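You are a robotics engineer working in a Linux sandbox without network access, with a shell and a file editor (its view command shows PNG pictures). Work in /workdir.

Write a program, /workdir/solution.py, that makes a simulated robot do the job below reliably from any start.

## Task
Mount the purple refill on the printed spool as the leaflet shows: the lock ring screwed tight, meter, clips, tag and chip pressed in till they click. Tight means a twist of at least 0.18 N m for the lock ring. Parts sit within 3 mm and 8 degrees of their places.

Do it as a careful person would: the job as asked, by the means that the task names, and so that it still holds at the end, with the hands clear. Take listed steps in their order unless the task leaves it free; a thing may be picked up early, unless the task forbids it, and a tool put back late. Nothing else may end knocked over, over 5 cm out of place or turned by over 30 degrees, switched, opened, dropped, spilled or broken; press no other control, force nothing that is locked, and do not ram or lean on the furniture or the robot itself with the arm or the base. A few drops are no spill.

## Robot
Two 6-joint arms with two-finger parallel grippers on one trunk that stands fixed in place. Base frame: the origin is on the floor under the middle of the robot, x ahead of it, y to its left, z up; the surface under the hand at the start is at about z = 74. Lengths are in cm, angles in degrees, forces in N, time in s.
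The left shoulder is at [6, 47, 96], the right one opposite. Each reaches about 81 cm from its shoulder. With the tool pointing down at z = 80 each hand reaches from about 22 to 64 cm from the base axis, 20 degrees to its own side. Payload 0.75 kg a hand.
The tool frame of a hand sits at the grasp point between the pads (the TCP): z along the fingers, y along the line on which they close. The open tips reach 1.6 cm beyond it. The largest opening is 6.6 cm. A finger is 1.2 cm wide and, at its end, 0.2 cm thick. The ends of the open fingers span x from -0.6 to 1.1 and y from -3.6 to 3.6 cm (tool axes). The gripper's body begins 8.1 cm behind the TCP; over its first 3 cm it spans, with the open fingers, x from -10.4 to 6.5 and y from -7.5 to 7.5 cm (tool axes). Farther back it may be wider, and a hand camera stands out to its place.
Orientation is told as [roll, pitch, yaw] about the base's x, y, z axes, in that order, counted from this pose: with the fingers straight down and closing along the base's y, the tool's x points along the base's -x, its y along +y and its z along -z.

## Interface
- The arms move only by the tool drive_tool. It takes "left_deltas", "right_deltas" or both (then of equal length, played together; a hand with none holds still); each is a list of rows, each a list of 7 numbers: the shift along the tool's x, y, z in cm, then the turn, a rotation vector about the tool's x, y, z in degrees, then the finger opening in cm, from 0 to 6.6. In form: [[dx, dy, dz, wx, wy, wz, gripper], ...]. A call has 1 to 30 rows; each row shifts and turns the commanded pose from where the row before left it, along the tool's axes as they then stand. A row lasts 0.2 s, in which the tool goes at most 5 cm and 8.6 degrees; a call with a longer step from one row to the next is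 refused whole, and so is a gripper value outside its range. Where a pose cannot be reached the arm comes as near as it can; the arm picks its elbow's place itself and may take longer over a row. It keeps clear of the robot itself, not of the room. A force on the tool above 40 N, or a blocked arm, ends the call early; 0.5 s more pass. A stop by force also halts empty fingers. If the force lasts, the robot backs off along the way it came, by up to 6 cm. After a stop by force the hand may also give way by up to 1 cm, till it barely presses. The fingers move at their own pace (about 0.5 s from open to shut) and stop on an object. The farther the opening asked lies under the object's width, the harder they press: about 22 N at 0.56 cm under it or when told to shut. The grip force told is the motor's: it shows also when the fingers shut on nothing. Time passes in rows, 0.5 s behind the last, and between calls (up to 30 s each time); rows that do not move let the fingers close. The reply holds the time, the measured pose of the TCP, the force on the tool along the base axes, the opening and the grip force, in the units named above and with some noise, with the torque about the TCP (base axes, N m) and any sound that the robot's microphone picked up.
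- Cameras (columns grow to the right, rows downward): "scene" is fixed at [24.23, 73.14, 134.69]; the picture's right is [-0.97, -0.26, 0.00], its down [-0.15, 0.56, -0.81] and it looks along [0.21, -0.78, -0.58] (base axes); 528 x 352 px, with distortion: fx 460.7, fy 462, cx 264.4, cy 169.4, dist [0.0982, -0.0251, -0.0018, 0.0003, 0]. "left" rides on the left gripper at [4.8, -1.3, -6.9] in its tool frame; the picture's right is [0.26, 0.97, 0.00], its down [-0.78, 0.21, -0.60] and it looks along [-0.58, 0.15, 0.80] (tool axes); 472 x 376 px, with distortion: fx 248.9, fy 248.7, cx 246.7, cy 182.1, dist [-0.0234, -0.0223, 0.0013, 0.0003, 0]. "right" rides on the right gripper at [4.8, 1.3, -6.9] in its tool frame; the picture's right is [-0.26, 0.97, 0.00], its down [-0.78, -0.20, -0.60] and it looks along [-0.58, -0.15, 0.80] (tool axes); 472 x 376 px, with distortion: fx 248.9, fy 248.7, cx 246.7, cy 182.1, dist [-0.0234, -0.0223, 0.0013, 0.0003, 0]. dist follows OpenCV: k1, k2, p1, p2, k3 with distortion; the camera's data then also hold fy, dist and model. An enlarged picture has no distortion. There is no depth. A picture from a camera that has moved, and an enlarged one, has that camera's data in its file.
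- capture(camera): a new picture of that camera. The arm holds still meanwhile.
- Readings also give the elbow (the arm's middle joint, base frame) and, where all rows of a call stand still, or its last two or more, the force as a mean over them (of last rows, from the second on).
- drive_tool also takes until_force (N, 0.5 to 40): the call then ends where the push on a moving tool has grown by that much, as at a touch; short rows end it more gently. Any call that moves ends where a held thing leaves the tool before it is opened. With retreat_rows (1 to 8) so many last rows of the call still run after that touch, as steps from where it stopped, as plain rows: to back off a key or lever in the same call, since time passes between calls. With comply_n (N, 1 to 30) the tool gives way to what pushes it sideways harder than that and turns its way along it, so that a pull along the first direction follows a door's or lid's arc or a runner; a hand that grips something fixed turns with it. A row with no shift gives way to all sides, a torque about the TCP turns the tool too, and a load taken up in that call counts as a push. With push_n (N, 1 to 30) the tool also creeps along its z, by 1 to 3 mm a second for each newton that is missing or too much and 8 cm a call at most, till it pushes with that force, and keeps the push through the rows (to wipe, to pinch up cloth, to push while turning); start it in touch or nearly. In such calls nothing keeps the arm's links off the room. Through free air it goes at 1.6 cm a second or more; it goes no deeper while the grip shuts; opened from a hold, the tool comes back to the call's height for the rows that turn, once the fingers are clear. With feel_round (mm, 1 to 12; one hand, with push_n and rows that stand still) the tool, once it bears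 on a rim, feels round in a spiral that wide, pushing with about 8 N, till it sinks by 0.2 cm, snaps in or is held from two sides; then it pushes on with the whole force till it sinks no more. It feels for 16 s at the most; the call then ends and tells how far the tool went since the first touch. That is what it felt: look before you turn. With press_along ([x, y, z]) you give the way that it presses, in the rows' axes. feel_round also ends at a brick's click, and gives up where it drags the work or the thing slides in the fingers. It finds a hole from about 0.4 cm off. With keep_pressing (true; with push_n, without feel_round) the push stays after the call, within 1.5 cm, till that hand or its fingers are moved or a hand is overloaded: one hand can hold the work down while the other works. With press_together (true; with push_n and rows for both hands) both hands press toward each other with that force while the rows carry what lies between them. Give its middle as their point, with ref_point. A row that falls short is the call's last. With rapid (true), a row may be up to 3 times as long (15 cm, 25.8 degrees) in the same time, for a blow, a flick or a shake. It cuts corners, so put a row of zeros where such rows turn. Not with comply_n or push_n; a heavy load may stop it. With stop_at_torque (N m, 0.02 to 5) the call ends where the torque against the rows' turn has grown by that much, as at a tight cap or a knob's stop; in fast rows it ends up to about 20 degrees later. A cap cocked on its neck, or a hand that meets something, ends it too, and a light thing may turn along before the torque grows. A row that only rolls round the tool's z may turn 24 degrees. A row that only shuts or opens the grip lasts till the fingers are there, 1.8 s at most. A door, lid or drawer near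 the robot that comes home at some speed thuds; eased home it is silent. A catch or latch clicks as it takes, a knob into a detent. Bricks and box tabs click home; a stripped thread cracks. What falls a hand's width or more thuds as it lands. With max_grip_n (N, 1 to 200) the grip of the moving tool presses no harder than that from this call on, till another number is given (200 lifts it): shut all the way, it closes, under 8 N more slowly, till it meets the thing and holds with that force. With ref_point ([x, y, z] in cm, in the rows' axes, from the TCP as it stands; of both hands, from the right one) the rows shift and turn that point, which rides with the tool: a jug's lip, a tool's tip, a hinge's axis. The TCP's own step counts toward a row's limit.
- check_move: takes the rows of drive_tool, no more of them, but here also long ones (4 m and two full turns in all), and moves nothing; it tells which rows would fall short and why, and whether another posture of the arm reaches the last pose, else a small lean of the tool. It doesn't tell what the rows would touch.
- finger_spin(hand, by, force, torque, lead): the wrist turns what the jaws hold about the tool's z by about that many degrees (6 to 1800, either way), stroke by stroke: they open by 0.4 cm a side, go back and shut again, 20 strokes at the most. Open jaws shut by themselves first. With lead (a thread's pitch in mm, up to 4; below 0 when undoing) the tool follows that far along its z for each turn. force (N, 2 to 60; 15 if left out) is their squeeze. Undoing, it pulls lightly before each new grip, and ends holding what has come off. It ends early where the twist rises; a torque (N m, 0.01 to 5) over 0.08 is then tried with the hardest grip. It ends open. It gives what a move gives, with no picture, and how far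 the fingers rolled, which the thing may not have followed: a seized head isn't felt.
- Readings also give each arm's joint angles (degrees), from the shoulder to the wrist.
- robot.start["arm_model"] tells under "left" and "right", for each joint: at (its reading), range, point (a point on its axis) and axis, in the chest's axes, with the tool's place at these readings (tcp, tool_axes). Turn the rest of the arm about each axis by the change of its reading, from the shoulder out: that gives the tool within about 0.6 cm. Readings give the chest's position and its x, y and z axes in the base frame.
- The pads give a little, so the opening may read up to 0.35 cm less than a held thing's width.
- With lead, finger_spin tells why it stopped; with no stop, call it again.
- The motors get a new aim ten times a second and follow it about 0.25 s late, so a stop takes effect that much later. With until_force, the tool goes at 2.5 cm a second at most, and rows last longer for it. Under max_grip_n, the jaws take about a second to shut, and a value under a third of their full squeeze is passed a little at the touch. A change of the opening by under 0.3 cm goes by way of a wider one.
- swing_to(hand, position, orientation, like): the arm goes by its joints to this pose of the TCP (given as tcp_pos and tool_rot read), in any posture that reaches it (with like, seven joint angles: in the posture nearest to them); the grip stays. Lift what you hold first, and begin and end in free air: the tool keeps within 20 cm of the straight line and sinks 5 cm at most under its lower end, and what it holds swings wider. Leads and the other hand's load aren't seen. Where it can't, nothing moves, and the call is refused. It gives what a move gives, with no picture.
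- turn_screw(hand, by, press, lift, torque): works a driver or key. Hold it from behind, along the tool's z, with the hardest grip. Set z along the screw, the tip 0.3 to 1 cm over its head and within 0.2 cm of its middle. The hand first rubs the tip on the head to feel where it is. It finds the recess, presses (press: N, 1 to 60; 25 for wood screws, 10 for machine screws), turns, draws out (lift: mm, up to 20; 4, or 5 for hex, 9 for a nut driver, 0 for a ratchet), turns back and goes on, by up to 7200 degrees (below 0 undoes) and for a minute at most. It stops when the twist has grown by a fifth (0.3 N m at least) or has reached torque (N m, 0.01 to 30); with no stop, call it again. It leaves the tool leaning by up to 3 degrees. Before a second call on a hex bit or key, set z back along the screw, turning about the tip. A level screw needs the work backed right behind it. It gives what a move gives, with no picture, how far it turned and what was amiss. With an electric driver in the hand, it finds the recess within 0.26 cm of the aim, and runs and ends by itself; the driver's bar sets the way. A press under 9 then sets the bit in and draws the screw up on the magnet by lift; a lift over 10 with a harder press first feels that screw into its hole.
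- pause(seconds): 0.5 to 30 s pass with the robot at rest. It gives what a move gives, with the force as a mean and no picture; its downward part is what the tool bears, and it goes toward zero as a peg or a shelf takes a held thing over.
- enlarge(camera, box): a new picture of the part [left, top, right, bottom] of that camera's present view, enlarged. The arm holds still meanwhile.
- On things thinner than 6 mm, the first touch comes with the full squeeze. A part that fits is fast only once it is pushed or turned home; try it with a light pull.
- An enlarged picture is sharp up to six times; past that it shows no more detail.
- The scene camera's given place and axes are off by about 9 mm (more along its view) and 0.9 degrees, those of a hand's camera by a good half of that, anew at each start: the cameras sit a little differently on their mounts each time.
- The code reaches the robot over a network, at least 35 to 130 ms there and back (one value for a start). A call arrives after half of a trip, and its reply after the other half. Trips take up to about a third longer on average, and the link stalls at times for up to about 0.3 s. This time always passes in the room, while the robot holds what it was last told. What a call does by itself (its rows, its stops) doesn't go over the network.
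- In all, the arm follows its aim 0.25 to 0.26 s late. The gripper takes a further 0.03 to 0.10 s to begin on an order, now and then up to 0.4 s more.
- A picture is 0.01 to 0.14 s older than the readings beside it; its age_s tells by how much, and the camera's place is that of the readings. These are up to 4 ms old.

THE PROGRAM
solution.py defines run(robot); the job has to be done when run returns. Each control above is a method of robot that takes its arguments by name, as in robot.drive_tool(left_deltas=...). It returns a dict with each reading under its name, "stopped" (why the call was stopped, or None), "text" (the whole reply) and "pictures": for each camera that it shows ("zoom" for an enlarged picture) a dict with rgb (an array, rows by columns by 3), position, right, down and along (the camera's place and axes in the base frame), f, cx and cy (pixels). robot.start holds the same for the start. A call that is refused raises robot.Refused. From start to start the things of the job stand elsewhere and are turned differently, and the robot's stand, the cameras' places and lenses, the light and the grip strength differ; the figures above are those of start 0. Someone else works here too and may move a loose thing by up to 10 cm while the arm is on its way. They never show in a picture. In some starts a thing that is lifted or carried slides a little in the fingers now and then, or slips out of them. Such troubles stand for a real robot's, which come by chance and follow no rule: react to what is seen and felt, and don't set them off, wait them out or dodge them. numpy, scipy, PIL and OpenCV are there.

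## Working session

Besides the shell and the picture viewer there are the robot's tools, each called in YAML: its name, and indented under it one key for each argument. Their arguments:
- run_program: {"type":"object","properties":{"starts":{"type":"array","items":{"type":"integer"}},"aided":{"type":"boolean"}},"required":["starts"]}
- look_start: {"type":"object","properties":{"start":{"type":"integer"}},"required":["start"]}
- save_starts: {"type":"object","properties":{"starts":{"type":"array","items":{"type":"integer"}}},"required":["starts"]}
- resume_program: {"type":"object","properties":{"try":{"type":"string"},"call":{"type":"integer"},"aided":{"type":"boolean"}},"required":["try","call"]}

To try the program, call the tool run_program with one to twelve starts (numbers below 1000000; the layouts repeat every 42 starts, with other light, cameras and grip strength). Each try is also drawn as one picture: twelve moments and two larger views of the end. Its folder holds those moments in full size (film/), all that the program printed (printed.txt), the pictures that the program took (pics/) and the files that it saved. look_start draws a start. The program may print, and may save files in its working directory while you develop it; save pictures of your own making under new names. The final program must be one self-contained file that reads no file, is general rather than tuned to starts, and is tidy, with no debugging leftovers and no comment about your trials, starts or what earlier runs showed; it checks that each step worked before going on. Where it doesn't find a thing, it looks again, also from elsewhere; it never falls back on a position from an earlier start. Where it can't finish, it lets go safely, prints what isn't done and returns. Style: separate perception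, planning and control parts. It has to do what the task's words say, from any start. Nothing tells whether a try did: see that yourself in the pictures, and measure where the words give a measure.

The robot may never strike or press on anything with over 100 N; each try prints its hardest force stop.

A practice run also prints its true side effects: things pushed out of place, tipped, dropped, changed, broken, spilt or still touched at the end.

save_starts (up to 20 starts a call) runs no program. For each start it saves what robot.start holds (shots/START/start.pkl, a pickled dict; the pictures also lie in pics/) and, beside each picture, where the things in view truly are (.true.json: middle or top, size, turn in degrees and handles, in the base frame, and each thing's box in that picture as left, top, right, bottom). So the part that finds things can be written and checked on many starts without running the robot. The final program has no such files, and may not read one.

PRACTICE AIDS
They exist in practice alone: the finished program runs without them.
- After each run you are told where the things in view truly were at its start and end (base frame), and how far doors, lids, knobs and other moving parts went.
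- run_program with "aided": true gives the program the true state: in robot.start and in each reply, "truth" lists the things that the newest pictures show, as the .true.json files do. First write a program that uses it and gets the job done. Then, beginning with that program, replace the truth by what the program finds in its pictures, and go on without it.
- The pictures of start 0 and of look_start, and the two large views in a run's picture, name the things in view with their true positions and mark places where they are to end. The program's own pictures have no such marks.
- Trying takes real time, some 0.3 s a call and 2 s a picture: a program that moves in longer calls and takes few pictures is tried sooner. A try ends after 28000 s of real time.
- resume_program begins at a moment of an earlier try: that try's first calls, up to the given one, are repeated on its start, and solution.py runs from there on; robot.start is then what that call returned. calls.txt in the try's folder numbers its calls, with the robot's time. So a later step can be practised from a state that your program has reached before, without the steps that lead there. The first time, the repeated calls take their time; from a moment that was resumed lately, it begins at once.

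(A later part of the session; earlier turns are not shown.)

```bash
cd /workdir && awk '/STEP the hub/{f=1} f' runs/024_start15/notes.txt | awk '/STEP the meter/{exit} 1' | cut -c1-150 | grep -v "lean 4 J6"
```

```text
#60 STEP the hub t=82
#60 survey 
#61    !! drive_tool ["right joints allow a turn about the tool's z of: [170.0, -180.0]"]
#62    !! drive_tool ["left joints allow a turn about the tool's z of: [170.0, -170.0]"]
#63    !! drive_tool ["left joints allow a turn about the tool's z of: [210.0, -130.0]"]
#65   identify hub s0.87 c0.86 (47.55 17.92 73.95 y-97.0 l0.4)  T[-0.86 0.40 -0.05 y0 tilt0]
#65   identify flange s0.53 c0.98 (47.53 17.91 73.98 y-97.0 l0.3)  T[2.13 19.21 -0.02 y-78 tilt0]
#66   identify coil s0.71 c0.73 (40.79 33.76 74.01 y-0.0 l0.2)  T[-0.91 0.25 0.01 y0 tilt0]
#67   identify lock ring s0.89 c1.00 (30.51 13.11 74.28 y5.9 l0.1)  T[-0.79 0.31 0.28 y1 tilt0]
#68   identify meter s0.32 c1.00 (27.16 1.19 73.92 y45.1 l0.0)  T[-3.74 -47.61 -0.08 y0 tilt0]
#69   identify meter s0.00 c0.00 (29.75 49.00 73.97 y0.0 l0.0)  T[-1.15 0.20 -0.03 y-45 tilt0]
#70   identify pod s0.92 c0.78 (28.47 24.67 73.90 y-0.0 l0.3)  T[-0.83 0.35 -0.10 y0 tilt0]
#71   identify tag s0.89 c0.84 (27.19 1.07 73.92 y45.3 l0.0)  T[-0.71 0.37 -0.08 y0 tilt0]
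#71   identify meter s0.40 c1.00 (27.16 1.20 73.90 y45.2 l0.1)  T[-3.74 -47.60 -0.10 y0 tilt0]
#72   identify clip s0.83 c0.83 (29.96 -3.40 73.95 y-88.2 l0.1)  T[-0.64 0.40 -0.05 y-0 tilt0]
#73   identify clip s0.79 c1.00 (34.09 21.51 73.99 y-36.9 l0.1)  T[-0.81 0.31 -0.01 y0 tilt0]
#74   identify chip s0.98 c0.89 (32.22 1.98 74.00 y-41.1 l0.0)  T[-0.68 0.38 0.00 y1 tilt0]
#75    !! drive_tool ["left joints allow a turn about the tool's z of: [210.0, -140.0]"]
#77   identify flange s0.94 c0.88 (44.77 -1.16 73.88 y-18.4 l0.1)  T[-0.63 0.14 -0.12 y1 tilt0]
#77   identify hub s0.67 c0.76 (44.77 -1.16 73.87 y-18.3 l0.2)  T[-3.61 -18.67 -0.13 y79 tilt0]
#78    !! drive_tool ["left joints allow a turn about the tool's z of: [180.0, -170.0]"]
#80    !! drive_tool ["left joints allow a turn about the tool's z of: [180.0, -160.0]"]
#82   identify meter s0.77 c0.48 (27.48 1.54 73.98 y44.5 l0.0)  T[-3.42 -47.26 -0.02 y-1 tilt0]
#83   identify meter s0.93 c1.00 (30.18 48.97 74.12 y45.3 l0.2)  T[-0.72 0.17 0.12 y0 tilt0]
#83   identify tag s0.59 c0.88 (30.27 49.19 74.03 y44.9 l0.0)  T[2.37 48.49 0.03 y-0 tilt0]
#84    !! drive_tool ["left joints allow a turn about the tool's z of: [170.0, -170.0]"]
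#85    !! drive_tool ["right joints allow a turn about the tool's z of: [170.0, -180.0]"]
#86    !! drive_tool ["right joints allow a turn about the tool's z of: [120.0, -220.0]"]
#88    !! drive_tool ["right joints allow a turn about the tool's z of: [130.0, -210.0]"]
#89 PRINT Done: the hub.
#89 STEP the coil t=107
#90    !! drive_tool ["right joints allow a turn about the tool's z of: [170.0, -170.0]"]
#92 take coil left final=True w=3.1 from (42.10 37.83 78.77 y-15.0 l0.0) to (49.31 21.78 82.92 y-22.0 l0.0) t=110
#93    !! drive_tool ["left joints allow a turn about the tool's z of: [180.0, -170.0]"]
#94   locate coil s0.79 c0.98 (40.91 33.60 73.85 y-0.0 l0.3)  T[-0.78 0.09 -0.15 y0 tilt0]
#95    !! drive_tool ["left joints allow a turn about the tool's z of: [170.0, -170.0]"]
#96    !! drive_tool ["left joints allow a turn about the tool's z of: [170.0, -180.0]"]
#97   locate coil s0.79 c0.70 (41.05 33.50 73.84 y-0.0 l0.2)  T[-0.65 0.00 -0.16 y0 tilt0]
#98    !! drive_tool ["left joints allow a turn about the tool's z of: [170.0, -180.0]"]
#99    !! drive_tool ["left joints allow a turn about the tool's z of: [170.0, -170.0]"]
#100    !! drive_tool ["left joints allow a turn about the tool's z of: [170.0, -180.0]"]
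#100   descend [-0.01  0.05 -0.22  0.08 -0.11  0.26]
#101    !! drive_tool ["left joints allow a turn about the tool's z of: [170.0, -180.0]"]
#101   grab opening 3.22/3.10
#102   check_hold coil s0.70 c0.54 (41.04 33.51 73.84 y-0.0 l0.3) [-0.02 -0.02  0.    0.03  0.1  -0.  ] T[-0.66 0.01 -0.16 y0 tilt0]
#103    !! drive_tool ["left joints allow a turn about the tool's z of: [170.0, -170.0]"]
#104   check_hold coil s0.79 c0.54 (40.87 33.56 75.41 y0.2 l0.7) [-0.01 -0.    0.01 -0.04  0.16  0.  ] T[-0.71 0.05 -0.09 y0 tilt0]
#105    !! drive_tool ["left joints allow a turn about the tool's z of: [170.0, -180.0]"]
#106    !! drive_tool ["left joints allow a turn about the tool's z of: [170.0, -170.0]"]
#107    !! drive_tool ["left joints allow a turn about the tool's z of: [170.0, -170.0]"]
#108    !! drive_tool ["left joints allow a turn about the tool's z of: [180.0, -160.0]"]
#109    !! drive_tool ["left joints allow a turn about the tool's z of: [190.0, -160.0]"]
#110   locate hub s0.70 c0.50 (47.61 17.62 73.96 y-97.0 l0.0)  T[-0.79 0.12 -0.04 y0 tilt0]
#111    !! drive_tool ["left joints allow a turn about the tool's z of: [180.0, -160.0]"]
#112    !! drive_tool ["left joints allow a turn about the tool's z of: [170.0, -170.0]"]
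#113    !! drive_tool ["left joints allow a turn about the tool's z of: [180.0, -170.0]"]
#114   check_hold coil s0.74 c0.54 (47.41 17.33 83.25 y-7.4 l0.6) [-0.02  0.   -0.01 -0.01  0.23 -0.  ] T[-0.70 0.05 -0.05 y0 tilt1]
#115   follow hub s0.41 c0.21 (47.58 17.60 73.93 y-97.0 l0.1) [-0.03 -0.02 -0.02  0.04  0.03  0.03] T[-0.81 0.10 -0.07 y0 tilt0]
#116    !! drive_tool ["left joints allow a turn about the tool's z of: [180.0, -160.0]"]
#117    !! drive_tool ["left joints allow a turn about the tool's z of: [180.0, -160.0]"]
#118    !! drive_tool ["left joints allow a turn about the tool's z of: [180.0, -160.0]"]
#119    !! drive_tool ["left joints allow a turn about the tool's z of: [180.0, -170.0]"]
#119   descend [ 0.03  0.1   0.13  0.37 -0.06  0.28]
#120   check_hold coil s0.71 c0.54 (47.64 17.71 82.34 y-6.7 l0.4) [-0.   -0.   -0.   -0.05  0.03  0.  ] T[-0.66 -0.01 -0.06 y0 tilt1]
#121   follow hub s0.45 c0.21 (47.58 17.55 73.93 y-97.0 l0.1) [-0.   -0.04 -0.    0.   -0.04 -0.  ] T[-0.82 0.05 -0.07 y0 tilt0]
#122    !! drive_tool ["left joints allow a turn about the tool's z of: [180.0, -170.0]"]
#122   descend [ 0.02 -0.02  0.16 -0.02  0.3  -0.25]
#123    !! drive_tool ["left joints allow a turn about the tool's z of: [180.0, -170.0]"]
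#124    !! drive_tool ["left joints allow a turn about the tool's z of: [180.0, -160.0]"]
#124   lower [6.35 6.2 ] -> 6.13 [-0.05 -0.03 -0.22  0.16 -0.02] F[-0.6 -0.4 -1.1]
#125    !! drive_tool ["left joints allow a turn about the tool's z of: [180.0, -160.0]"]
#126    !! drive_tool ["left joints allow a turn about the tool's z of: [180.0, -160.0]"]
#127    !! drive_tool ["left joints allow a turn about the tool's z of: [180.0, -170.0]"]
#128    !! drive_tool ["left joints allow a turn about the tool's z of: [180.0, -170.0]"]
#128   lower [5.43 4.73 4.03 3.8 ] -> 3.71 [-0.08  0.05  0.25  0.06 -0.2 ] F[-0.2  1.3 -1.9]
#129    !! drive_tool ["left joints allow a turn about the tool's z of: [180.0, -170.0]"]
#130    !! drive_tool ["left joints allow a turn about the tool's z of: [180.0, -170.0]"]
#131    !! drive_tool ["left joints allow a turn about the tool's z of: [170.0, -170.0]"]
#132   locate hub s0.81 c0.40 (47.39 17.71 74.02 y-97.6 l0.2)  T[-0.72 0.10 0.02 y0 tilt0]
#133   check_seat coil s0.71 c0.73 (47.45 17.69 74.27 y-7.6 l0.6) [ 0.06 -0.02 -0.09  0.1   0.57  0.  ] T[-0.73 0.08 -0.13 y0 tilt0]
#133 PRINT Done: the coil.
#133 STEP the flange t=148
#135 take flange left final=True w=5.75 from (44.65 -0.95 76.21 y-63.4 l18.0) to (47.53 17.81 80.75 y-142.6 l17.8) t=148
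#136    !! drive_tool ["left joints allow a turn about the tool's z of: [170.0, -170.0]"]
#137    !! drive_tool ["left joints allow a turn about the tool's z of: [160.0, -190.0]"]
#138   locate flange s0.91 c1.00 (44.66 -1.14 73.92 y-18.5 l0.3)  T[-0.74 0.16 -0.08 y0 tilt0]
#139    !! drive_tool ["left joints allow a turn about the tool's z of: [150.0, -190.0]"]
#140    !! drive_tool ["left joints allow a turn about the tool's z of: [150.0, -190.0]"]
#141   locate flange s0.85 c0.87 (44.62 -1.30 73.96 y-18.4 l0.1)  T[-0.78 0.00 -0.04 y1 tilt0]
#142    !! drive_tool ["left joints allow a turn about the tool's z of: [150.0, -190.0]"]
#143    !! drive_tool ["left joints allow a turn about the tool's z of: [150.0, -190.0]"]
#144    !! drive_tool ["left joints allow a turn about the tool's z of: [150.0, -190.0]"]
#145    !! drive_tool ["left joints allow a turn about the tool's z of: [150.0, -190.0]"]
#145   descend [ 0.02 -0.09 -0.15 -0.33 -0.4   0.15]
#146    !! drive_tool ["left joints allow a turn about the tool's z of: [150.0, -190.0]"]
#146   grab opening 5.61/5.75
#147   check_hold flange s0.81 c0.75 (44.47 -1.35 73.94 y-18.3 l0.2) [-0.02  0.01 -0.01  0.05  0.01  0.15] T[-0.83 0.04 -0.06 y1 tilt0]
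#148    !! drive_tool ["left joints allow a turn about the tool's z of: [150.0, -190.0]"]
#149   check_hold flange s0.80 c0.75 (44.35 -1.33 75.08 y-18.3 l0.5) [ 0.    0.   -0.    0.03  0.02 -0.01] T[-0.85 0.07 0.08 y1 tilt0]
#150    !! drive_tool ["left joints allow a turn about the tool's z of: [150.0, -190.0]"]
#151    !! drive_tool ["left joints allow a turn about the tool's z of: [130.0, -220.0]"]
#152    !! drive_tool ["left joints allow a turn about the tool's z of: [130.0, -210.0]"]
#153    !! drive_tool ["left joints allow a turn about the tool's z of: [40.0, -300.0]"]
#154    !! drive_tool ["left joints allow a turn about the tool's z of: [40.0, -300.0]"]
#155   locate hub s0.82 c0.14 (47.31 17.80 73.97 y-98.2 l0.0)  T[-0.79 0.20 -0.03 y-0 tilt0]
#156    !! drive_tool ["left joints allow a turn about the tool's z of: [40.0, -300.0]"]
#157    !! drive_tool ["left joints allow a turn about the tool's z of: [50.0, -300.0]"]
#158    !! drive_tool ["left joints allow a turn about the tool's z of: [50.0, -290.0]"]
#159   check_hold flange s0.78 c0.75 (47.50 17.76 82.77 y-98.4 l0.3) [ 0.01  0.01 -0.   -0.02  0.    0.03] T[-0.90 0.16 -0.03 y1 tilt0]
#160   follow hub s0.26 c0.10 (47.26 17.73 73.98 y-98.2 l0.0) [-0.05 -0.07  0.01  0.01 -0.01  0.  ] T[-0.84 0.13 -0.02 y-0 tilt0]
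#161    !! drive_tool ["left joints allow a turn about the tool's z of: [50.0, -290.0]"]
#162    !! drive_tool ["left joints allow a turn about the tool's z of: [50.0, -290.0]"]
#163    !! drive_tool ["left joints allow a turn about the tool's z of: [50.0, -290.0]"]
#163   descend [-0.02 -0.04  0.08  0.13  0.14 -0.31]
#164   check_hold flange s0.80 c0.75 (47.29 17.77 82.35 y-98.5 l0.2) [ 0.   -0.   -0.    0.02  0.01  0.01] T[-0.90 0.17 0.05 y1 tilt0]
#165   follow hub s0.42 c0.10 (47.40 17.86 73.96 y-98.2 l0.0) [ 0.09  0.06 -0.01 -0.01  0.01  0.  ] T[-0.70 0.26 -0.04 y-0 tilt0]
#166    !! drive_tool ["left joints allow a turn about the tool's z of: [50.0, -290.0]"]
#167    !! drive_tool ["left joints allow a turn about the tool's z of: [50.0, -290.0]"]
#168    !! drive_tool ["left joints allow a turn about the tool's z of: [50.0, -290.0]"]
#168   descend [ 0.01  0.01 -0.2   0.08 -0.13 -0.18]
#169    !! drive_tool ["left joints allow a turn about the tool's z of: [50.0, -290.0]"]
#170    !! drive_tool ["left joints allow a turn about the tool's z of: [50.0, -290.0]"]
#170   lower [2.1  1.95] -> 1.66 [-0.2  -0.   -0.12  0.48  0.02] F[-2.9  1.6  0.4]
#171    !! drive_tool ["left joints allow a turn about the tool's z of: [50.0, -290.0]"]
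#172    !! drive_tool ["left joints allow a turn about the tool's z of: [50.0, -290.0]"]
#173    !! drive_tool ["left joints allow a turn about the tool's z of: [50.0, -300.0]"]
#173   lower [ 0.96  0.26 -0.1 ] -> 0.07 [ 0.17 -0.06 -0.38 -0.36 -0.12] F[ 1.2 -0.6  4.5]
#174    !! drive_tool ["left joints allow a turn about the tool's z of: [50.0, -300.0]"]
#175    !! drive_tool ["left joints allow a turn about the tool's z of: [50.0, -290.0]"]
#176    !! drive_tool ["left joints allow a turn about the tool's z of: [50.0, -290.0]"]
#177    !! drive_tool ["left joints allow a turn about the tool's z of: [170.0, -170.0]"]
#178   locate flange s0.86 c0.85 (47.70 17.69 78.62 y-98.1 l0.3)  T[-0.70 0.09 0.12 y1 tilt1]
#179   check_seat flange s0.84 c0.89 (47.72 17.67 78.63 y-98.2 l0.5) [ 0.02 -0.02  0.01 -0.09  0.13 -0.02] T[-0.68 0.07 0.13 y1 tilt1]
#179 PRINT Done: the flange.
#179 STEP the lock ring t=193
#181 take lock ring left final=True w=5.9 from (30.68 12.98 75.97 y-54.1 l0.0) to (47.87 17.58 82.57 y-38.1 l0.3) t=193
#182    !! drive_tool ["left joints allow a turn about the tool's z of: [170.0, -170.0]"]
#183    !! drive_tool ["left joints allow a turn about the tool's z of: [170.0, -170.0]"]
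#184   locate lock ring s0.83 c1.00 (30.54 12.99 74.12 y5.9 l0.1)  T[-0.76 0.19 0.12 y1 tilt0]
#185    !! drive_tool ["left joints allow a turn about the tool's z of: [170.0, -170.0]"]
#186    !! drive_tool ["left joints allow a turn about the tool's z of: [170.0, -170.0]"]
#187   locate lock ring s0.84 c1.00 (30.52 12.97 74.01 y5.8 l0.1)  T[-0.78 0.17 0.01 y1 tilt0]
#188    !! drive_tool ["left joints allow a turn about the tool's z of: [170.0, -170.0]"]
#189    !! drive_tool ["left joints allow a turn about the tool's z of: [170.0, -170.0]"]
#189   descend [ 0.04 -0.04 -0.17 -0.04 -0.01 -0.04]
#190    !! drive_tool ["left joints allow a turn about the tool's z of: [170.0, -170.0]"]
#190   grab opening 5.86/5.90
#191   check_hold lock ring s0.71 c0.96 (30.61 12.88 74.01 y6.0 l0.2) [ 0.06 -0.11  0.   -0.01 -0.17  0.16] T[-0.79 0.08 0.01 y0 tilt0]
#192    !! drive_tool ["left joints allow a turn about the tool's z of: [170.0, -170.0]"]
#193   check_hold lock ring s0.80 c0.96 (30.58 12.89 75.77 y5.8 l0.4) [ 0.01 -0.   -0.01 -0.02 -0.22 -0.04] T[-0.82 0.09 -0.03 y1 tilt0]
#194    !! drive_tool ["left joints allow a turn about the tool's z of: [170.0, -180.0]"]
#195    !! drive_tool ["left joints allow a turn about the tool's z of: [160.0, -180.0]"]
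#196    !! drive_tool ["left joints allow a turn about the tool's z of: [160.0, -180.0]"]
#197    !! drive_tool ["left joints allow a turn about the tool's z of: [160.0, -180.0]"]
#198    !! drive_tool ["left joints allow a turn about the tool's z of: [170.0, -180.0]"]
#199   locate flange s0.81 c0.55 (47.66 17.67 78.57 y-98.1 l0.3)  T[-0.73 0.07 0.07 y1 tilt1]
#200    !! drive_tool ["left joints allow a turn about the tool's z of: [160.0, -180.0]"]
#201   check_hold lock ring s0.77 c0.96 (47.66 17.54 82.33 y20.2 l1.9) [ 0.   -0.   -0.01  0.03 -0.04 -0.02] T[-0.73 0.06 0.13 y0 tilt2]
#202   follow flange s0.84 c0.55 (47.70 17.67 78.60 y-98.2 l0.3) [ 0.03 -0.    0.03 -0.    0.02 -0.08] T[-0.70 0.07 0.10 y1 tilt1]
#203   follow hub s0.54 c0.15 (47.68 17.65 74.00 y-98.2 l0.2) [ 0.   -0.02  0.01  0.   -0.   -0.02] T[-0.72 0.07 -0.00 y-0 tilt0]
#204    !! drive_tool ["left joints allow a turn about the tool's z of: [170.0, -180.0]"]
#205    !! drive_tool ["left joints allow a turn about the tool's z of: [170.0, -180.0]"]
#206    !! drive_tool ["left joints allow a turn about the tool's z of: [170.0, -180.0]"]
#206   descend [-0.03  0.05  0.23 -0.5  -0.27 -0.01]
#207   check_hold lock ring s0.76 c0.96 (47.66 17.72 82.53 y21.8 l0.6) [-0.    0.    0.    0.07  0.03 -0.  ] T[-0.75 0.12 0.03 y1 tilt1]
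#208   follow flange s0.86 c0.52 (47.68 17.67 78.60 y-98.2 l0.3) [-0.02  0.   -0.   -0.01  0.01 -0.01] T[-0.72 0.08 0.10 y1 tilt1]
< truncated lines 168-180 >
...joints allow a turn about the tool's z of: [160.0, -180.0]"]
#220    !! drive_tool ["left joints allow a turn about the tool's z of: [170.0, -170.0]"]
#221   locate flange s0.93 c0.63 (47.92 17.55 78.60 y-97.2 l0.4)  T[-0.68 0.05 -0.00 y1 tilt1]
#222   check_seat lock ring s0.76 c1.00 (47.81 17.58 80.87 y21.7 l0.4) [-0.1   0.06  0.17  0.07  0.06 -1.17] T[-0.79 0.08 0.17 y1 tilt0]
#222 PRINT Done: the lock ring.
#222 STEP screwing the lock ring tight t=229
#223    !! drive_tool ["left joints allow a turn about the tool's z of: [320.0, -30.0]"]
#224    !! drive_tool ["left joints allow a turn about the tool's z of: [320.0, -30.0]"]
#225   locate lock ring s0.79 c1.00 (47.88 17.67 80.76 y21.6 l0.2)  T[-0.72 0.18 0.06 y1 tilt0]
#226    !! drive_tool ["left joints allow a turn about the tool's z of: [320.0, -30.0]"]
#227    !! drive_tool ["left joints allow a turn about the tool's z of: [320.0, -30.0]"]
#228    !! drive_tool ["left joints allow a turn about the tool's z of: [310.0, -30.0]"]
#229    !! drive_tool ["left joints allow a turn about the tool's z of: [310.0, -30.0]"]
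#230    !! drive_tool ["left joints allow a turn about the tool's z of: [310.0, -30.0]"]
#230   descend [ 0.09 -0.02 -0.42 -0.21 -0.03 -0.46]
#231    !! drive_tool ["left joints allow a turn about the tool's z of: [310.0, -30.0]"]
#231   grab opening 5.86/5.90
#232    !! drive_tool ["left joints allow a turn about the tool's z of: [310.0, -30.0]"]
#233    !! drive_tool ["left joints allow a turn about the tool's z of: [280.0, -60.0]"]
#234    !! drive_tool ["left joints allow a turn about the tool's z of: [250.0, -90.0]"]
#235    !! drive_tool ["left joints allow a turn about the tool's z of: [220.0, -120.0]"]
#236    !! drive_tool ["left joints allow a turn about the tool's z of: [190.0, -150.0]"]
#237    !! drive_tool ["left joints allow a turn about the tool's z of: [160.0, -180.0]"]
#238    !! drive_tool ["left joints allow a turn about the tool's z of: [130.0, -210.0]"]
#239    !! drive_tool ["left joints allow a turn about the tool's z of: [100.0, -240.0]"]
#240    !! drive_tool ["left joints allow a turn about the tool's z of: [70.0, -270.0]"]
#241    !! drive_tool ["left joints allow a turn about the tool's z of: [40.0, -300.0]"]
#242    !! drive_tool ["left joints allow a turn about the tool's z of: [10.0, -330.0]"]
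#243    !! drive_tool ["left joints allow a turn about the tool's z of: [10.0, -330.0]"]
#244    !! drive_tool ["left joints allow a turn about the tool's z of: [10.0, -330.0]"]
#245    !! drive_tool ["left joints allow a turn about the tool's z of: [10.0, -330.0]"]
#245   turn_ring False
#246    !! drive_tool ["left joints allow a turn about the tool's z of: [10.0, -330.0]"]
#247    !! drive_tool ["left joints allow a turn about the tool's z of: [170.0, -170.0]"]
#248   locate flange s0.88 c0.69 (47.69 17.76 78.59 y-99.0 l0.0)  T[-0.71 0.16 -0.01 y1 tilt0]
#249   check_seat lock ring s0.74 c1.00 (47.62 17.77 80.59 y82.4 l0.5) [-0.07  0.01  0.09  0.43  0.16  0.76] T[-0.78 0.16 0.09 y0 tilt0]
#250    !! drive_tool ["left joints allow a turn about the tool's z of: [320.0, -30.0]"]
#251    !! drive_tool ["left joints allow a turn about the tool's z of: [320.0, -30.0]"]
#252   locate lock ring s0.86 c1.00 (47.72 17.81 80.51 y82.2 l0.2)  T[-0.68 0.21 0.01 y0 tilt0]
#253    !! drive_tool ["left joints allow a turn about the tool's z of: [320.0, -30.0]"]
#254    !! drive_tool ["left joints allow a turn about the tool's z of: [320.0, -30.0]"]
#255    !! drive_tool ["left joints allow a turn about the tool's z of: [320.0, -30.0]"]
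#256    !! drive_tool ["left joints allow a turn about the tool's z of: [320.0, -30.0]"]
#256   descend [ 0.02  0.08 -0.4   0.77 -0.01  0.13]
#257    !! drive_tool ["left joints allow a turn about the tool's z of: [320.0, -30.0]"]
#257   grab opening 5.86/5.90
#258    !! drive_tool ["left joints allow a turn about the tool's z of: [320.0, -30.0]"]
#259    !! drive_tool ["left joints allow a turn about the tool's z of: [290.0, -60.0]"]
#260    !! drive_tool ["left joints allow a turn about the tool's z of: [260.0, -90.0]"]
#261    !! drive_tool ["left joints allow a turn about the tool's z of: [230.0, -120.0]"]
#262    !! drive_tool ["left joints allow a turn about the tool's z of: [200.0, -150.0]"]
#263    !! drive_tool ["left joints allow a turn about the tool's z of: [170.0, -180.0]"]
#264    !! drive_tool ["left joints allow a turn about the tool's z of: [140.0, -210.0]"]
#265    !! drive_tool ["left joints allow a turn about the tool's z of: [110.0, -240.0]"]
#266    !! drive_tool ["left joints allow a turn about the tool's z of: [80.0, -270.0]"]
#267    !! drive_tool ["left joints allow a turn about the tool's z of: [50.0, -300.0]"]
#268    !! drive_tool ["left joints allow a turn about the tool's z of: [20.0, -330.0]"]
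#269    !! drive_tool ["left joints allow a turn about the tool's z of: [20.0, -330.0]"]
#270    !! drive_tool ["left joints allow a turn about the tool's z of: [20.0, -330.0]"]
#271    !! drive_tool ["left joints allow a turn about the tool's z of: [20.0, -330.0]"]
#271   turn_ring False
#272    !! drive_tool ["left joints allow a turn about the tool's z of: [20.0, -330.0]"]
#273    !! drive_tool ["left joints allow a turn about the tool's z of: [170.0, -170.0]"]
#274   locate flange s0.90 c0.65 (47.81 17.98 78.60 y-101.1 l0.0)  T[-0.79 0.18 0.00 y1 tilt0]
#275   check_seat lock ring s0.74 c1.00 (47.72 18.01 80.31 y142.6 l0.4) [-0.09  0.04 -0.02  0.4   0.16 -0.18] T[-0.88 0.21 0.11 y1 tilt0]
#276    !! drive_tool ["left joints allow a turn about the tool's z of: [320.0, -30.0]"]
#277    !! drive_tool ["left joints allow a turn about the tool's z of: [320.0, -30.0]"]
#278   locate lock ring s0.81 c1.00 (47.89 18.06 80.29 y142.6 l0.2)  T[-0.71 0.26 0.09 y1 tilt0]
#279    !! drive_tool ["left joints allow a turn about the tool's z of: [320.0, -30.0]"]
#279   descend [ 0.01 -0.03 -0.09 -0.13  0.11  0.4 ]
#280    !! drive_tool ["left joints allow a turn about the tool's z of: [320.0, -30.0]"]
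#280   grab opening 5.80/5.90
#281    !! drive_tool ["left joints allow a turn about the tool's z of: [320.0, -30.0]"]
#282    !! drive_tool ["left joints allow a turn about the tool's z of: [290.0, -60.0]"]
#283    !! drive_tool ["left joints allow a turn about the tool's z of: [260.0, -90.0]"]
#284    !! drive_tool ["left joints allow a turn about the tool's z of: [230.0, -120.0]"]
#285    !! drive_tool ["left joints allow a turn about the tool's z of: [200.0, -150.0]"]
#286    !! drive_tool ["left joints allow a turn about the tool's z of: [170.0, -180.0]"]
#287    !! drive_tool ["left joints allow a turn about the tool's z of: [140.0, -210.0]"]
#288    !! drive_tool ["left joints allow a turn about the tool's z of: [110.0, -240.0]"]
#289    !! drive_tool ["left joints allow a turn about the tool's z of: [80.0, -270.0]"]
#290    !! drive_tool ["left joints allow a turn about the tool's z of: [50.0, -300.0]"]
#291    !! drive_tool ["left joints allow a turn about the tool's z of: [20.0, -330.0]"]
#292    !! drive_tool ["left joints allow a turn about the tool's z of: [20.0, -330.0]"]
#293    !! drive_tool ["left joints allow a turn about the tool's z of: [20.0, -330.0]"]
#294    !! drive_tool ["left joints allow a turn about the tool's z of: [20.0, -330.0]"]
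#294   turn_ring False
#295    !! drive_tool ["left joints allow a turn about the tool's z of: [20.0, -330.0]"]
#296    !! drive_tool ["left joints allow a turn about the tool's z of: [170.0, -170.0]"]
#297   locate flange s0.98 c0.65 (47.71 18.09 78.60 y-101.7 l0.0)  T[-0.69 0.19 -0.00 y0 tilt0]
#298   check_seat lock ring s0.80 c1.00 (47.64 18.11 80.09 y-157.4 l0.5) [-0.07  0.02  0.03  0.39  0.32  0.09] T[-0.76 0.20 0.09 y1 tilt0]
#299    !! drive_tool ["left joints allow a turn about the tool's z of: [320.0, -30.0]"]
#300    !! drive_tool ["left joints allow a turn about the tool's z of: [320.0, -30.0]"]
#301   locate lock ring s0.83 c1.00 (47.77 18.13 80.04 y-157.6 l0.2)  T[-0.63 0.24 0.04 y0 tilt0]
#302    !! drive_tool ["left joints allow a turn about the tool's z of: [320.0, -30.0]"]
#303    !! drive_tool ["left joints allow a turn about the tool's z of: [320.0, -30.0]"]
#303   descend [-0.06 -0.03 -0.02  0.07 -0.13  0.19]
#304    !! drive_tool ["left joints allow a turn about the tool's z of: [320.0, -30.0]"]
#304   grab opening 5.86/5.90
#305    !! drive_tool ["left joints allow a turn about the tool's z of: [320.0, -30.0]"]
#306    !! drive_tool ["left joints allow a turn about the tool's z of: [290.0, -60.0]"]
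#307    !! drive_tool ["left joints allow a turn about the tool's z of: [260.0, -90.0]"]
#308    !! drive_tool ["left joints allow a turn about the tool's z of: [230.0, -120.0]"]
#309    !! drive_tool ["left joints allow a turn about the tool's z of: [200.0, -150.0]"]
#310    !! drive_tool ["left joints allow a turn about the tool's z of: [170.0, -180.0]"]
#311    !! drive_tool ["left joints allow a turn about the tool's z of: [140.0, -210.0]"]
#312    !! drive_tool ["left joints allow a turn about the tool's z of: [110.0, -240.0]"]
#313    !! drive_tool ["left joints allow a turn about the tool's z of: [90.0, -250.0]"]
#313   lean 8 J6 -79 Tz 0.31 z 81.69 F[ 1.7 -2.9 13.3]
#314    !! drive_tool ["left joints allow a turn about the tool's z of: [80.0, -270.0]"]
#314   lean 12 J6 -93 Tz 0.38 z 81.67 F[-0.7 -0.5 16.3]
#315    !! drive_tool ["left joints allow a turn about the tool's z of: [60.0, -280.0]"]
#315   lean 12 J6 -108 Tz 0.34 z 81.65 F[ 3.1 -1.9 15.7]
#316    !! drive_tool ["left joints allow a turn about the tool's z of: [60.0, -280.0]"]
#317    !! drive_tool ["left joints allow a turn about the tool's z of: [60.0, -280.0]"]
#318    !! drive_tool ["left joints allow a turn about the tool's z of: [60.0, -280.0]"]
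#318   turn_ring True
#319    !! drive_tool ["left joints allow a turn about the tool's z of: [60.0, -280.0]"]
#320    !! drive_tool ["left joints allow a turn about the tool's z of: [170.0, -170.0]"]
#321   locate flange s0.83 c0.72 (47.58 18.74 78.47 y-160.1 l0.3)  T[-0.82 0.14 -0.13 y1 tilt0]
#322   check_seat lock ring s0.77 c0.85 (47.49 18.79 79.76 y-48.8 l0.8) [-0.09  0.04 -0.06  0.62  0.58  1.3 ] T[-0.90 0.18 -0.04 y0 tilt0]
#322 PRINT Done: screwing the lock ring tight.
#322 STEP the pod t=376
#324 take pod left final=True w=3.7 from (28.60 24.46 80.17 y-45.0 l0.0) to (47.70 18.61 82.87 y-40.1 l0.2) t=376
#325    !! drive_tool ["left joints allow a turn about the tool's z of: [170.0, -170.0]"]
#326   locate pod s0.89 c0.75 (28.62 24.40 73.95 y-0.0 l0.3)  T[-0.69 0.09 -0.05 y0 tilt0]
#327    !! drive_tool ["left joints allow a turn about the tool's z of: [170.0, -170.0]"]
#328    !! drive_tool ["left joints allow a turn about the tool's z of: [170.0, -170.0]"]
#329   locate pod s0.93 c0.74 (28.57 24.43 73.95 y-0.0 l0.3)  T[-0.73 0.11 -0.05 y0 tilt0]
#330    !! drive_tool ["left joints allow a turn about the tool's z of: [170.0, -170.0]"]
#331    !! drive_tool ["left joints allow a turn about the tool's z of: [170.0, -170.0]"]
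#332    !! drive_tool ["left joints allow a turn about the tool's z of: [170.0, -170.0]"]
#333    !! drive_tool ["left joints allow a turn about the tool's z of: [170.0, -170.0]"]
#333   descend [-0.05 -0.1   0.05  0.18  0.38  0.23]
#334    !! drive_tool ["left joints allow a turn about the tool's z of: [170.0, -170.0]"]
#334   grab opening 3.56/3.70
#335   check_hold pod s0.89 c0.55 (28.40 24.47 73.94 y0.0 l0.5) [-0.09  0.12 -0.01  0.21  0.11  0.  ] T[-0.69 0.05 -0.06 y0 tilt0]
#336    !! drive_tool ["left joints allow a turn about the tool's z of: [170.0, -170.0]"]
#337   check_hold pod s0.89 c0.53 (28.39 24.63 75.84 y0.1 l0.7) [-0.    0.    0.    0.02  0.01  0.  ] T[-0.72 0.10 -0.06 y0 tilt0]
#338    !! drive_tool ["left joints allow a turn about the tool's z of: [170.0, -180.0]"]
#339    !! drive_tool ["left joints allow a turn about the tool's z of: [160.0, -180.0]"]
#340    !! drive_tool ["left joints allow a turn about the tool's z of: [160.0, -180.0]"]
#341    !! drive_tool ["left joints allow a turn about the tool's z of: [160.0, -180.0]"]
#342    !! drive_tool ["left joints allow a turn about the tool's z of: [160.0, -180.0]"]
#343   locate flange s0.94 c0.47 (47.61 18.65 78.60 y-160.1 l0.0)  T[-0.79 0.05 0.00 y1 tilt0]
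#344    !! drive_tool ["left joints allow a turn about the tool's z of: [160.0, -180.0]"]
#345   check_hold pod s0.91 c0.53 (47.41 18.59 82.24 y3.3 l1.6) [-0.    0.    0.   -0.    0.04 -0.  ] T[-0.68 0.07 0.04 y0 tilt2]
#346   follow flange s0.95 c0.45 (47.63 18.69 78.61 y-160.1 l0.1) [ 0.02  0.04  0.01  0.03 -0.01 -0.02] T[-0.77 0.09 0.01 y1 tilt0]
#347   follow hub s0.62 c0.12 (47.63 18.68 74.01 y-159.9 l0.2) [ 0.02 -0.02  0.01  0.    0.01  0.17] T[-0.78 0.08 0.01 y0 tilt0]
#348    !! drive_tool ["left joints allow a turn about the tool's z of: [160.0, -180.0]"]
#348   descend [-0.    0.04  0.55 -0.83 -0.09 -0.11]
#349   check_hold pod s0.86 c0.53 (47.62 18.62 82.86 y4.9 l0.9) [ 0.    0.    0.   -0.   -0.01  0.  ] T[-0.70 0.06 -0.04 y0 tilt1]
#350   follow flange s0.89 c0.46 (47.63 18.63 78.59 y-160.1 l0.1) [-0.   -0.06 -0.01 -0.01  0.01 -0.02] T[-0.77 0.03 -0.01 y1 tilt0]
#351   follow hub s0.78 c0.14 (47.63 18.62 74.00 y-159.8 l0.2) [-0.    0.01  0.01 -0.    0.    0.13] T[-0.78 0.02 0.00 y0 tilt0]
#352    !! drive_tool ["left joints allow a turn about the tool's z of: [160.0, -180.0]"]
#353    !! drive_tool ["left joints allow a turn about the tool's z of: [160.0, -180.0]"]
#353   descend [ 0.02  0.02 -0.2   0.08 -0.02 -0.04]
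#354    !! drive_tool ["left joints allow a turn about the tool's z of: [160.0, -180.0]"]
#355    !! drive_tool ["left joints allow a turn about the tool's z of: [160.0, -180.0]"]
#355   lower [6.3  6.15] -> 6.15 [-0.08 -0.02  0.14  0.06  0.02] F[ 0.2 -0.3  0.9]
#356    !! drive_tool ["left joints allow a turn about the tool's z of: [160.0, -180.0]"]
#357    !! drive_tool ["left joints allow a turn about the tool's z of: [160.0, -180.0]"]
#358    !! drive_tool ["left joints allow a turn about the tool's z of: [160.0, -180.0]"]
#359    !! drive_tool ["left joints allow a turn about the tool's z of: [160.0, -180.0]"]
#360    !! drive_tool ["left joints allow a turn about the tool's z of: [160.0, -180.0]"]
#361    !! drive_tool ["left joints allow a turn about the tool's z of: [160.0, -180.0]"]
#361   lower [5.45 4.75 4.05 3.35 2.65 2.4 ] -> 2.35 [0.03 0.12 0.02 0.02 0.16] F[ 0.2 -0.9  1. ]
#362    !! drive_tool ["left joints allow a turn about the tool's z of: [160.0, -180.0]"]
#363    !! drive_tool ["left joints allow a turn about the tool's z of: [160.0, -180.0]"]
#364    !! drive_tool ["left joints allow a turn about the tool's z of: [170.0, -170.0]"]
#365   locate flange s0.90 c0.64 (47.69 18.66 78.58 y-160.1 l0.1)  T[-0.71 0.06 -0.02 y1 tilt0]
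#366   check_seat pod s0.63 c0.22 (47.71 18.73 74.30 y5.2 l1.1) [ 0.02  0.07 -0.09 -1.16  0.2  -0.01] T[-0.69 0.09 -0.10 y0 tilt0]
#366 PRINT Done: the pod.
```

```bash
cd /workdir; ls; wc -l src/*.py dev/*.py; cat dev/dev.py; cat dev/all.py
```

```text
dev
pics
runs
shots
solution.py
src
start0
     7 src/00_head.py
   158 src/10_geometry.py
    18 src/15_constants.py
   248 src/20_edges.py
   154 src/25_models.py
    78 src/27_finding.py
    66 src/30_calibration.py
   297 src/40_planning.py
   153 src/50_arm.py
   276 src/70_handling.py
   278 src/80_job.py
     1 dev/all.py
    39 dev/c1.py
    30 dev/c2.py
    13 dev/c3.py
   141 dev/dev.py
    20 dev/e1.py
    31 dev/e2.py
    37 dev/e3.py
    19 dev/e4.py
    40 dev/e5.py
    81 dev/explib.py
    12 dev/f1.py
    11 dev/f2.py
     9 dev/f3.py
     8 dev/f4.py
    12 dev/f5.py
    10 dev/j1.py
     9 dev/j2.py
    16 dev/j3.py
    21 dev/k1.py
    13 dev/k2.py
    21 dev/lib.py
    24 dev/m1.py
    34 dev/m2.py
    27 dev/m3.py
    22 dev/m4.py
    30 dev/m5.py
    14 dev/m6.py
    14 dev/m7.py
    14 dev/mont.py
    28 dev/n1.py
    37 dev/p1.py
    60 dev/s1.py
     5 dev/sub.py
    41 dev/sv.py
    12 dev/t.py
   132 dev/vis0.py
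    28 dev/x1.py
    15 dev/x10.py
    45 dev/x11.py
    22 dev/x2.py
    30 dev/x3.py
    15 dev/x4.py
    26 dev/x5.py
    21 dev/x6.py
    19 dev/x7.py
    23 dev/x8.py
    19 dev/x9.py
  3084 total


# ---------------------------------------------------------------- dev helpers
import pickle, time, sys, traceback, os, functools
np.set_printoptions(precision=2, suppress=True, linewidth=190)
NAMES = {'hub':'spool hub', 'coil':'refill coil', 'flange':'spool flange', 'pod':'desiccant pod', 'lock ring':'lock ring',
         'meter':'humidity meter', 'clip':'filament clip', 'tag':'material tag', 'chip':'colour chip'}
PARTS = {NAMES[p.name]: p for p in (HUB, COIL, FLANGE, RING, POD, METER, CLIP, TAG, CHIP)}
ROBOT = None; NOTES = None; JOB = None; BASE = 0
def note(*a):
    if NOTES: print(f'#{ROBOT.n()}', *a, file=NOTES)
class Log:
    def __init__(s, robot):
        s.r = robot; s.start = robot.start; s.Refused = robot.Refused; s.log = [('start', {}, robot.start)]; s.last = robot.start; s.seen = robot.start.get('truth', []); s.t = 0
    def __getattr__(s, name):
        def call(**k):
            r = getattr(s.r, name)(**k); c = dict(r); s.t = r.get('time_s', s.t)
            if 'time_s' in r: s.last = r
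            if r.get('pictures'):
                c['pictures'] = {a: dict(p, rgb=cv2.imencode('.jpg', p['rgb'], [cv2.IMWRITE_JPEG_QUALITY, 96])[1]) for a, p in r['pictures'].items()}
                s.seen = r.get('truth', [])
                if JOB: c['corrections'] = [a.corrections for a in JOB.arms]
            s.log.append((name, k, c))
            extra = [l for l in r.get('text', '').split('\n') if l and (not l.startswith(('time_s', 'left_', 'right_', 'chest', 'taken', 'truth')) and 'times; it has' not in l or 'out of reach' in l)]
            if extra and not (name == 'check_move' and 'short' not in r['text']): note('   !!', name, str(extra)[:330])
            return r
        return call
    def save(s): pickle.dump(s.log, open('log.pkl', 'wb'))
    def n(s): return len(s.log) - 1 + BASE
def fmt(T):
    U = T if T[2, 2] > 0 else T @ turn('y', 180)
    return '(%.2f %.2f %.2f y%.1f l%.1f)' % (*T[:3, 3], yaw_of(U), lean_of(U))
def err(a, b):
    d = difference(a, b); return np.r_[d[:3], np.degrees(d[3:])]
def overlay(p, model, X, sc=1.2):
    im = cv2.resize(p.rgb.astype(np.uint8)[..., ::-1].copy(), None, fx=sc, fy=sc, interpolation=cv2.INTER_CUBIC)
    if model:
      for j, (c, _, px, _) in enumerate(edges_in_view(p, model, inverse(p.camera) @ X)):
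        for u in px: cv2.circle(im, tuple(int(v) for v in ((u + .5) * sc - .5) * 16), 14, [(0, 0, 255), (0, 255, 255), (255, 255, 0), (255, 0, 255)][j % 4], -1, cv2.LINE_AA, 4)
    return im
def truth_layout(T):
    L = Layout(); todo = L.spool + L.loose
    for t in T:
        if t['name'] in PARTS:
            th = [x for x in todo if x.part is PARTS[t['name']] and x.place is None][0]; th.place = upright(*t['centre'][:2], 74, t['yaw'] + 15 * (t['name'] == 'lock ring'))
    px, py = ([t['centre'][:2] for t in T if t['name'] == 'blue pulley'] + [(45, 45)])[0]
    L.set_mat((GRID[..., 0] > px - 18) & (GRID[..., 0] < px + 21) & (GRID[..., 1] > py - 60) & (GRID[..., 1] < py - 2)); return L
def dump(obj, name):
    class P(pickle.Pickler):
        def persistent_id(s, o):
            if isinstance(o, Part): return ('part', o.name)
            if isinstance(o, Grip): return ('grip', [(p.name, p.grips.index(o)) for p in PARTS.values() if o in p.grips][0])
            if isinstance(o, Seat): return ('seat', SEATS.index(o))
            if isinstance(o, Log): return ('robot',)
            if type(o).__name__ in ('Arm', 'Hand', 'Layout', 'Thing', 'Chain', 'Calibration', 'Job', 'Scout'):
                k = id(o)
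                if k not in s.ids: s.ids[k] = o; s.todo.append(o)
                return ('obj', type(o).__name__, k)
    with open(name, 'wb') as f:
        p = P(f); p.ids = {}; p.todo = []; p.dump(obj)
        while p.todo:
            o = p.todo.pop(); p.dump((id(o), o.__dict__))
def undump(name, robot):
    objs = {}
    class U(pickle.Unpickler):
        def persistent_load(s, k):
            if k[0] == 'part': return PARTS[NAMES[k[1]]]
            if k[0] == 'grip': return PARTS[NAMES[k[1][0]]].grips[k[1][1]]
            if k[0] == 'seat': return SEATS[k[1]]
            if k[0] == 'robot': return robot
            if k[2] not in objs: objs[k[2]] = object.__new__(globals()[k[1]])
            return objs[k[2]]
    with open(name, 'rb') as f:
        u = U(f); obj = u.load()
        try:
            while 1:
                k, d = u.load(); objs[k].__dict__.update(d)
        except EOFError: pass
    return obj
def vs_truth(part, X):
    T = [t for t in ROBOT.seen if t['name'] == NAMES.get(part.name)]
    if not T: return ''
    c = apply(X, [0, 0, part.height / 2]); t = min(T, key=lambda t: np.hypot(*(c[:2] - t['centre'][:2])))
    dy = wrap(yaw_of(X) - t['yaw'] - 15 * (part is RING), part.symmetry) if part.symmetry else 0
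    return 'T[%.2f %.2f %.2f y%.0f tilt%s]' % (*(c[:2] - t['centre'][:2]), X[2, 3] - t['foot_top_z'][0], dy, t['tilt'])
def install():
    g = globals(); rf = refine
    def refine_(picture, shape, guess, spread, *a):
        f = rf(picture, shape, guess, spread, *a); fr = sys._getframe(1)
        while fr.f_code.co_name in ('find_upright', 'find_free', 'recognise', 'w'): fr = fr.f_back
        who = fr.f_code.co_name
        note(' ', who, shape.name, 's%.2f c%.2f' % (f.support, f.coverage), fmt(f.place), err(f.place, guess) if who in ('check_hold', 'follow', 'check_seat') else '', vs_truth(shape, f.place))
        cv2.imwrite(f'o/{ROBOT.n():04d}_{who}_{shape.name.split()[-1]}.jpg', overlay(picture, shape, f.place), [cv2.IMWRITE_JPEG_QUALITY, 85]); return f
    g['refine'] = refine_
    def hook(cls, name, before=None, after=None):
        fn = getattr(cls, name)
        @functools.wraps(fn)
        def w(s, *a, **k):
            if before: note(name, before(s, *a, **k))
            r = fn(s, *a, **k)
            if after: note(' ', name, after(s, r, *a, **k))
            return r
        setattr(cls, name, w)
    F = lambda h: np.array(ROBOT.last[h.arm.hand + '_ft_force'])
    hook(Hand, 'take', lambda s, th, tr: f'{th.part.name} {s.arm.hand} final={tr.final} w={tr.grip.width} from {fmt(th.place @ tr.grasp)} to {fmt(tr.goal @ tr.grasp)} t={ROBOT.t:.0f}')
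    hook(Hand, 'descend', None, lambda s, r, goal, *a: err(s.arm.tool, goal))
    hook(Hand, 'grab', None, lambda s, r, th, grip, gr: 'opening %.2f/%.2f' % (s.arm.opening, grip.width))
    hook(Hand, 'lower', None, lambda s, r, base, p, hs: f'{np.array(hs)} -> {r:.2f} {err(s.held.place, base.place @ p)[[0, 1, 3, 4, 5]]} F{F(s)}')
    hook(Hand, 'push_home', lambda s, *a: '')
    hook(Hand, 'put_down', lambda s, p: fmt(p))
    hook(Hand, 'turn_ring', None, lambda s, r, ring: r)
    hook(Arm, 'lean', None, lambda s, r, f, *a: f"{f} J6 {np.degrees(s.joints[5]):.0f} Tz {s.twist:.2f} z {s.tool[2, 3]:.2f} F{np.array(ROBOT.last[s.hand + '_ft_force'])}")
    hook(Scout, 'calibrate', None, lambda s, r: ' '.join(str(np.degrees(h.arm.corrections[:6])) for h in s.hands))
    hook(Scout, 'survey', lambda s, *a, **k: '')
    hook(Calibration, 'is_sound', None, lambda s, r, arm: [round(float(np.abs(s.error_of(x)).max()), 1) for x in s.sightings if x[0] is arm])
    sc = Job.succeeds
    def succeeds(s, name, step, arguments):
        dump(s, f'st_{ROBOT.n()}.pkl'); note('STEP', name, 't=%.0f' % ROBOT.t); return sc(s, name, step, arguments)
    Job.succeeds = succeeds
    def print_(*a):
        note('PRINT', *a)
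        if not str(a[0]).startswith('Done'): sys.stdout.write(f'#{ROBOT.n()} ' + ' '.join(map(str, a))[:200] + '\n')
    g['print'] = lambda *a, **k: __import__('builtins').print(*a, **k) if k else print_(*a)
def dev_run(robot, body):
    global ROBOT, NOTES
    ROBOT = robot = Log(robot); NOTES = open('notes.txt', 'w', buffering=1); os.makedirs('o', exist_ok=True); install()
    try: body(robot)
    except Exception:
        traceback.print_exc(file=NOTES); sys.stdout.write(traceback.format_exc()[-400:])
    finally:
        robot.save(); sys.stdout.write('t=%.0f calls=%d\n' % (robot.t, robot.n()))
def whole(robot):
    global JOB
    JOB = Job(robot); JOB.run()
def resumed(path, skip):
    """continue the job from a state file, skipping so many steps"""
    def body(robot):
        global JOB, BASE
        BASE = int(path.split('_')[-1][:-4]); JOB = undump('/workdir/runs/' + path, robot)
        st = Job.steps; Job.steps = lambda s: list(st(s))[skip:]; JOB.run()
    return body
def run(robot): dev_run(robot, whole)
```

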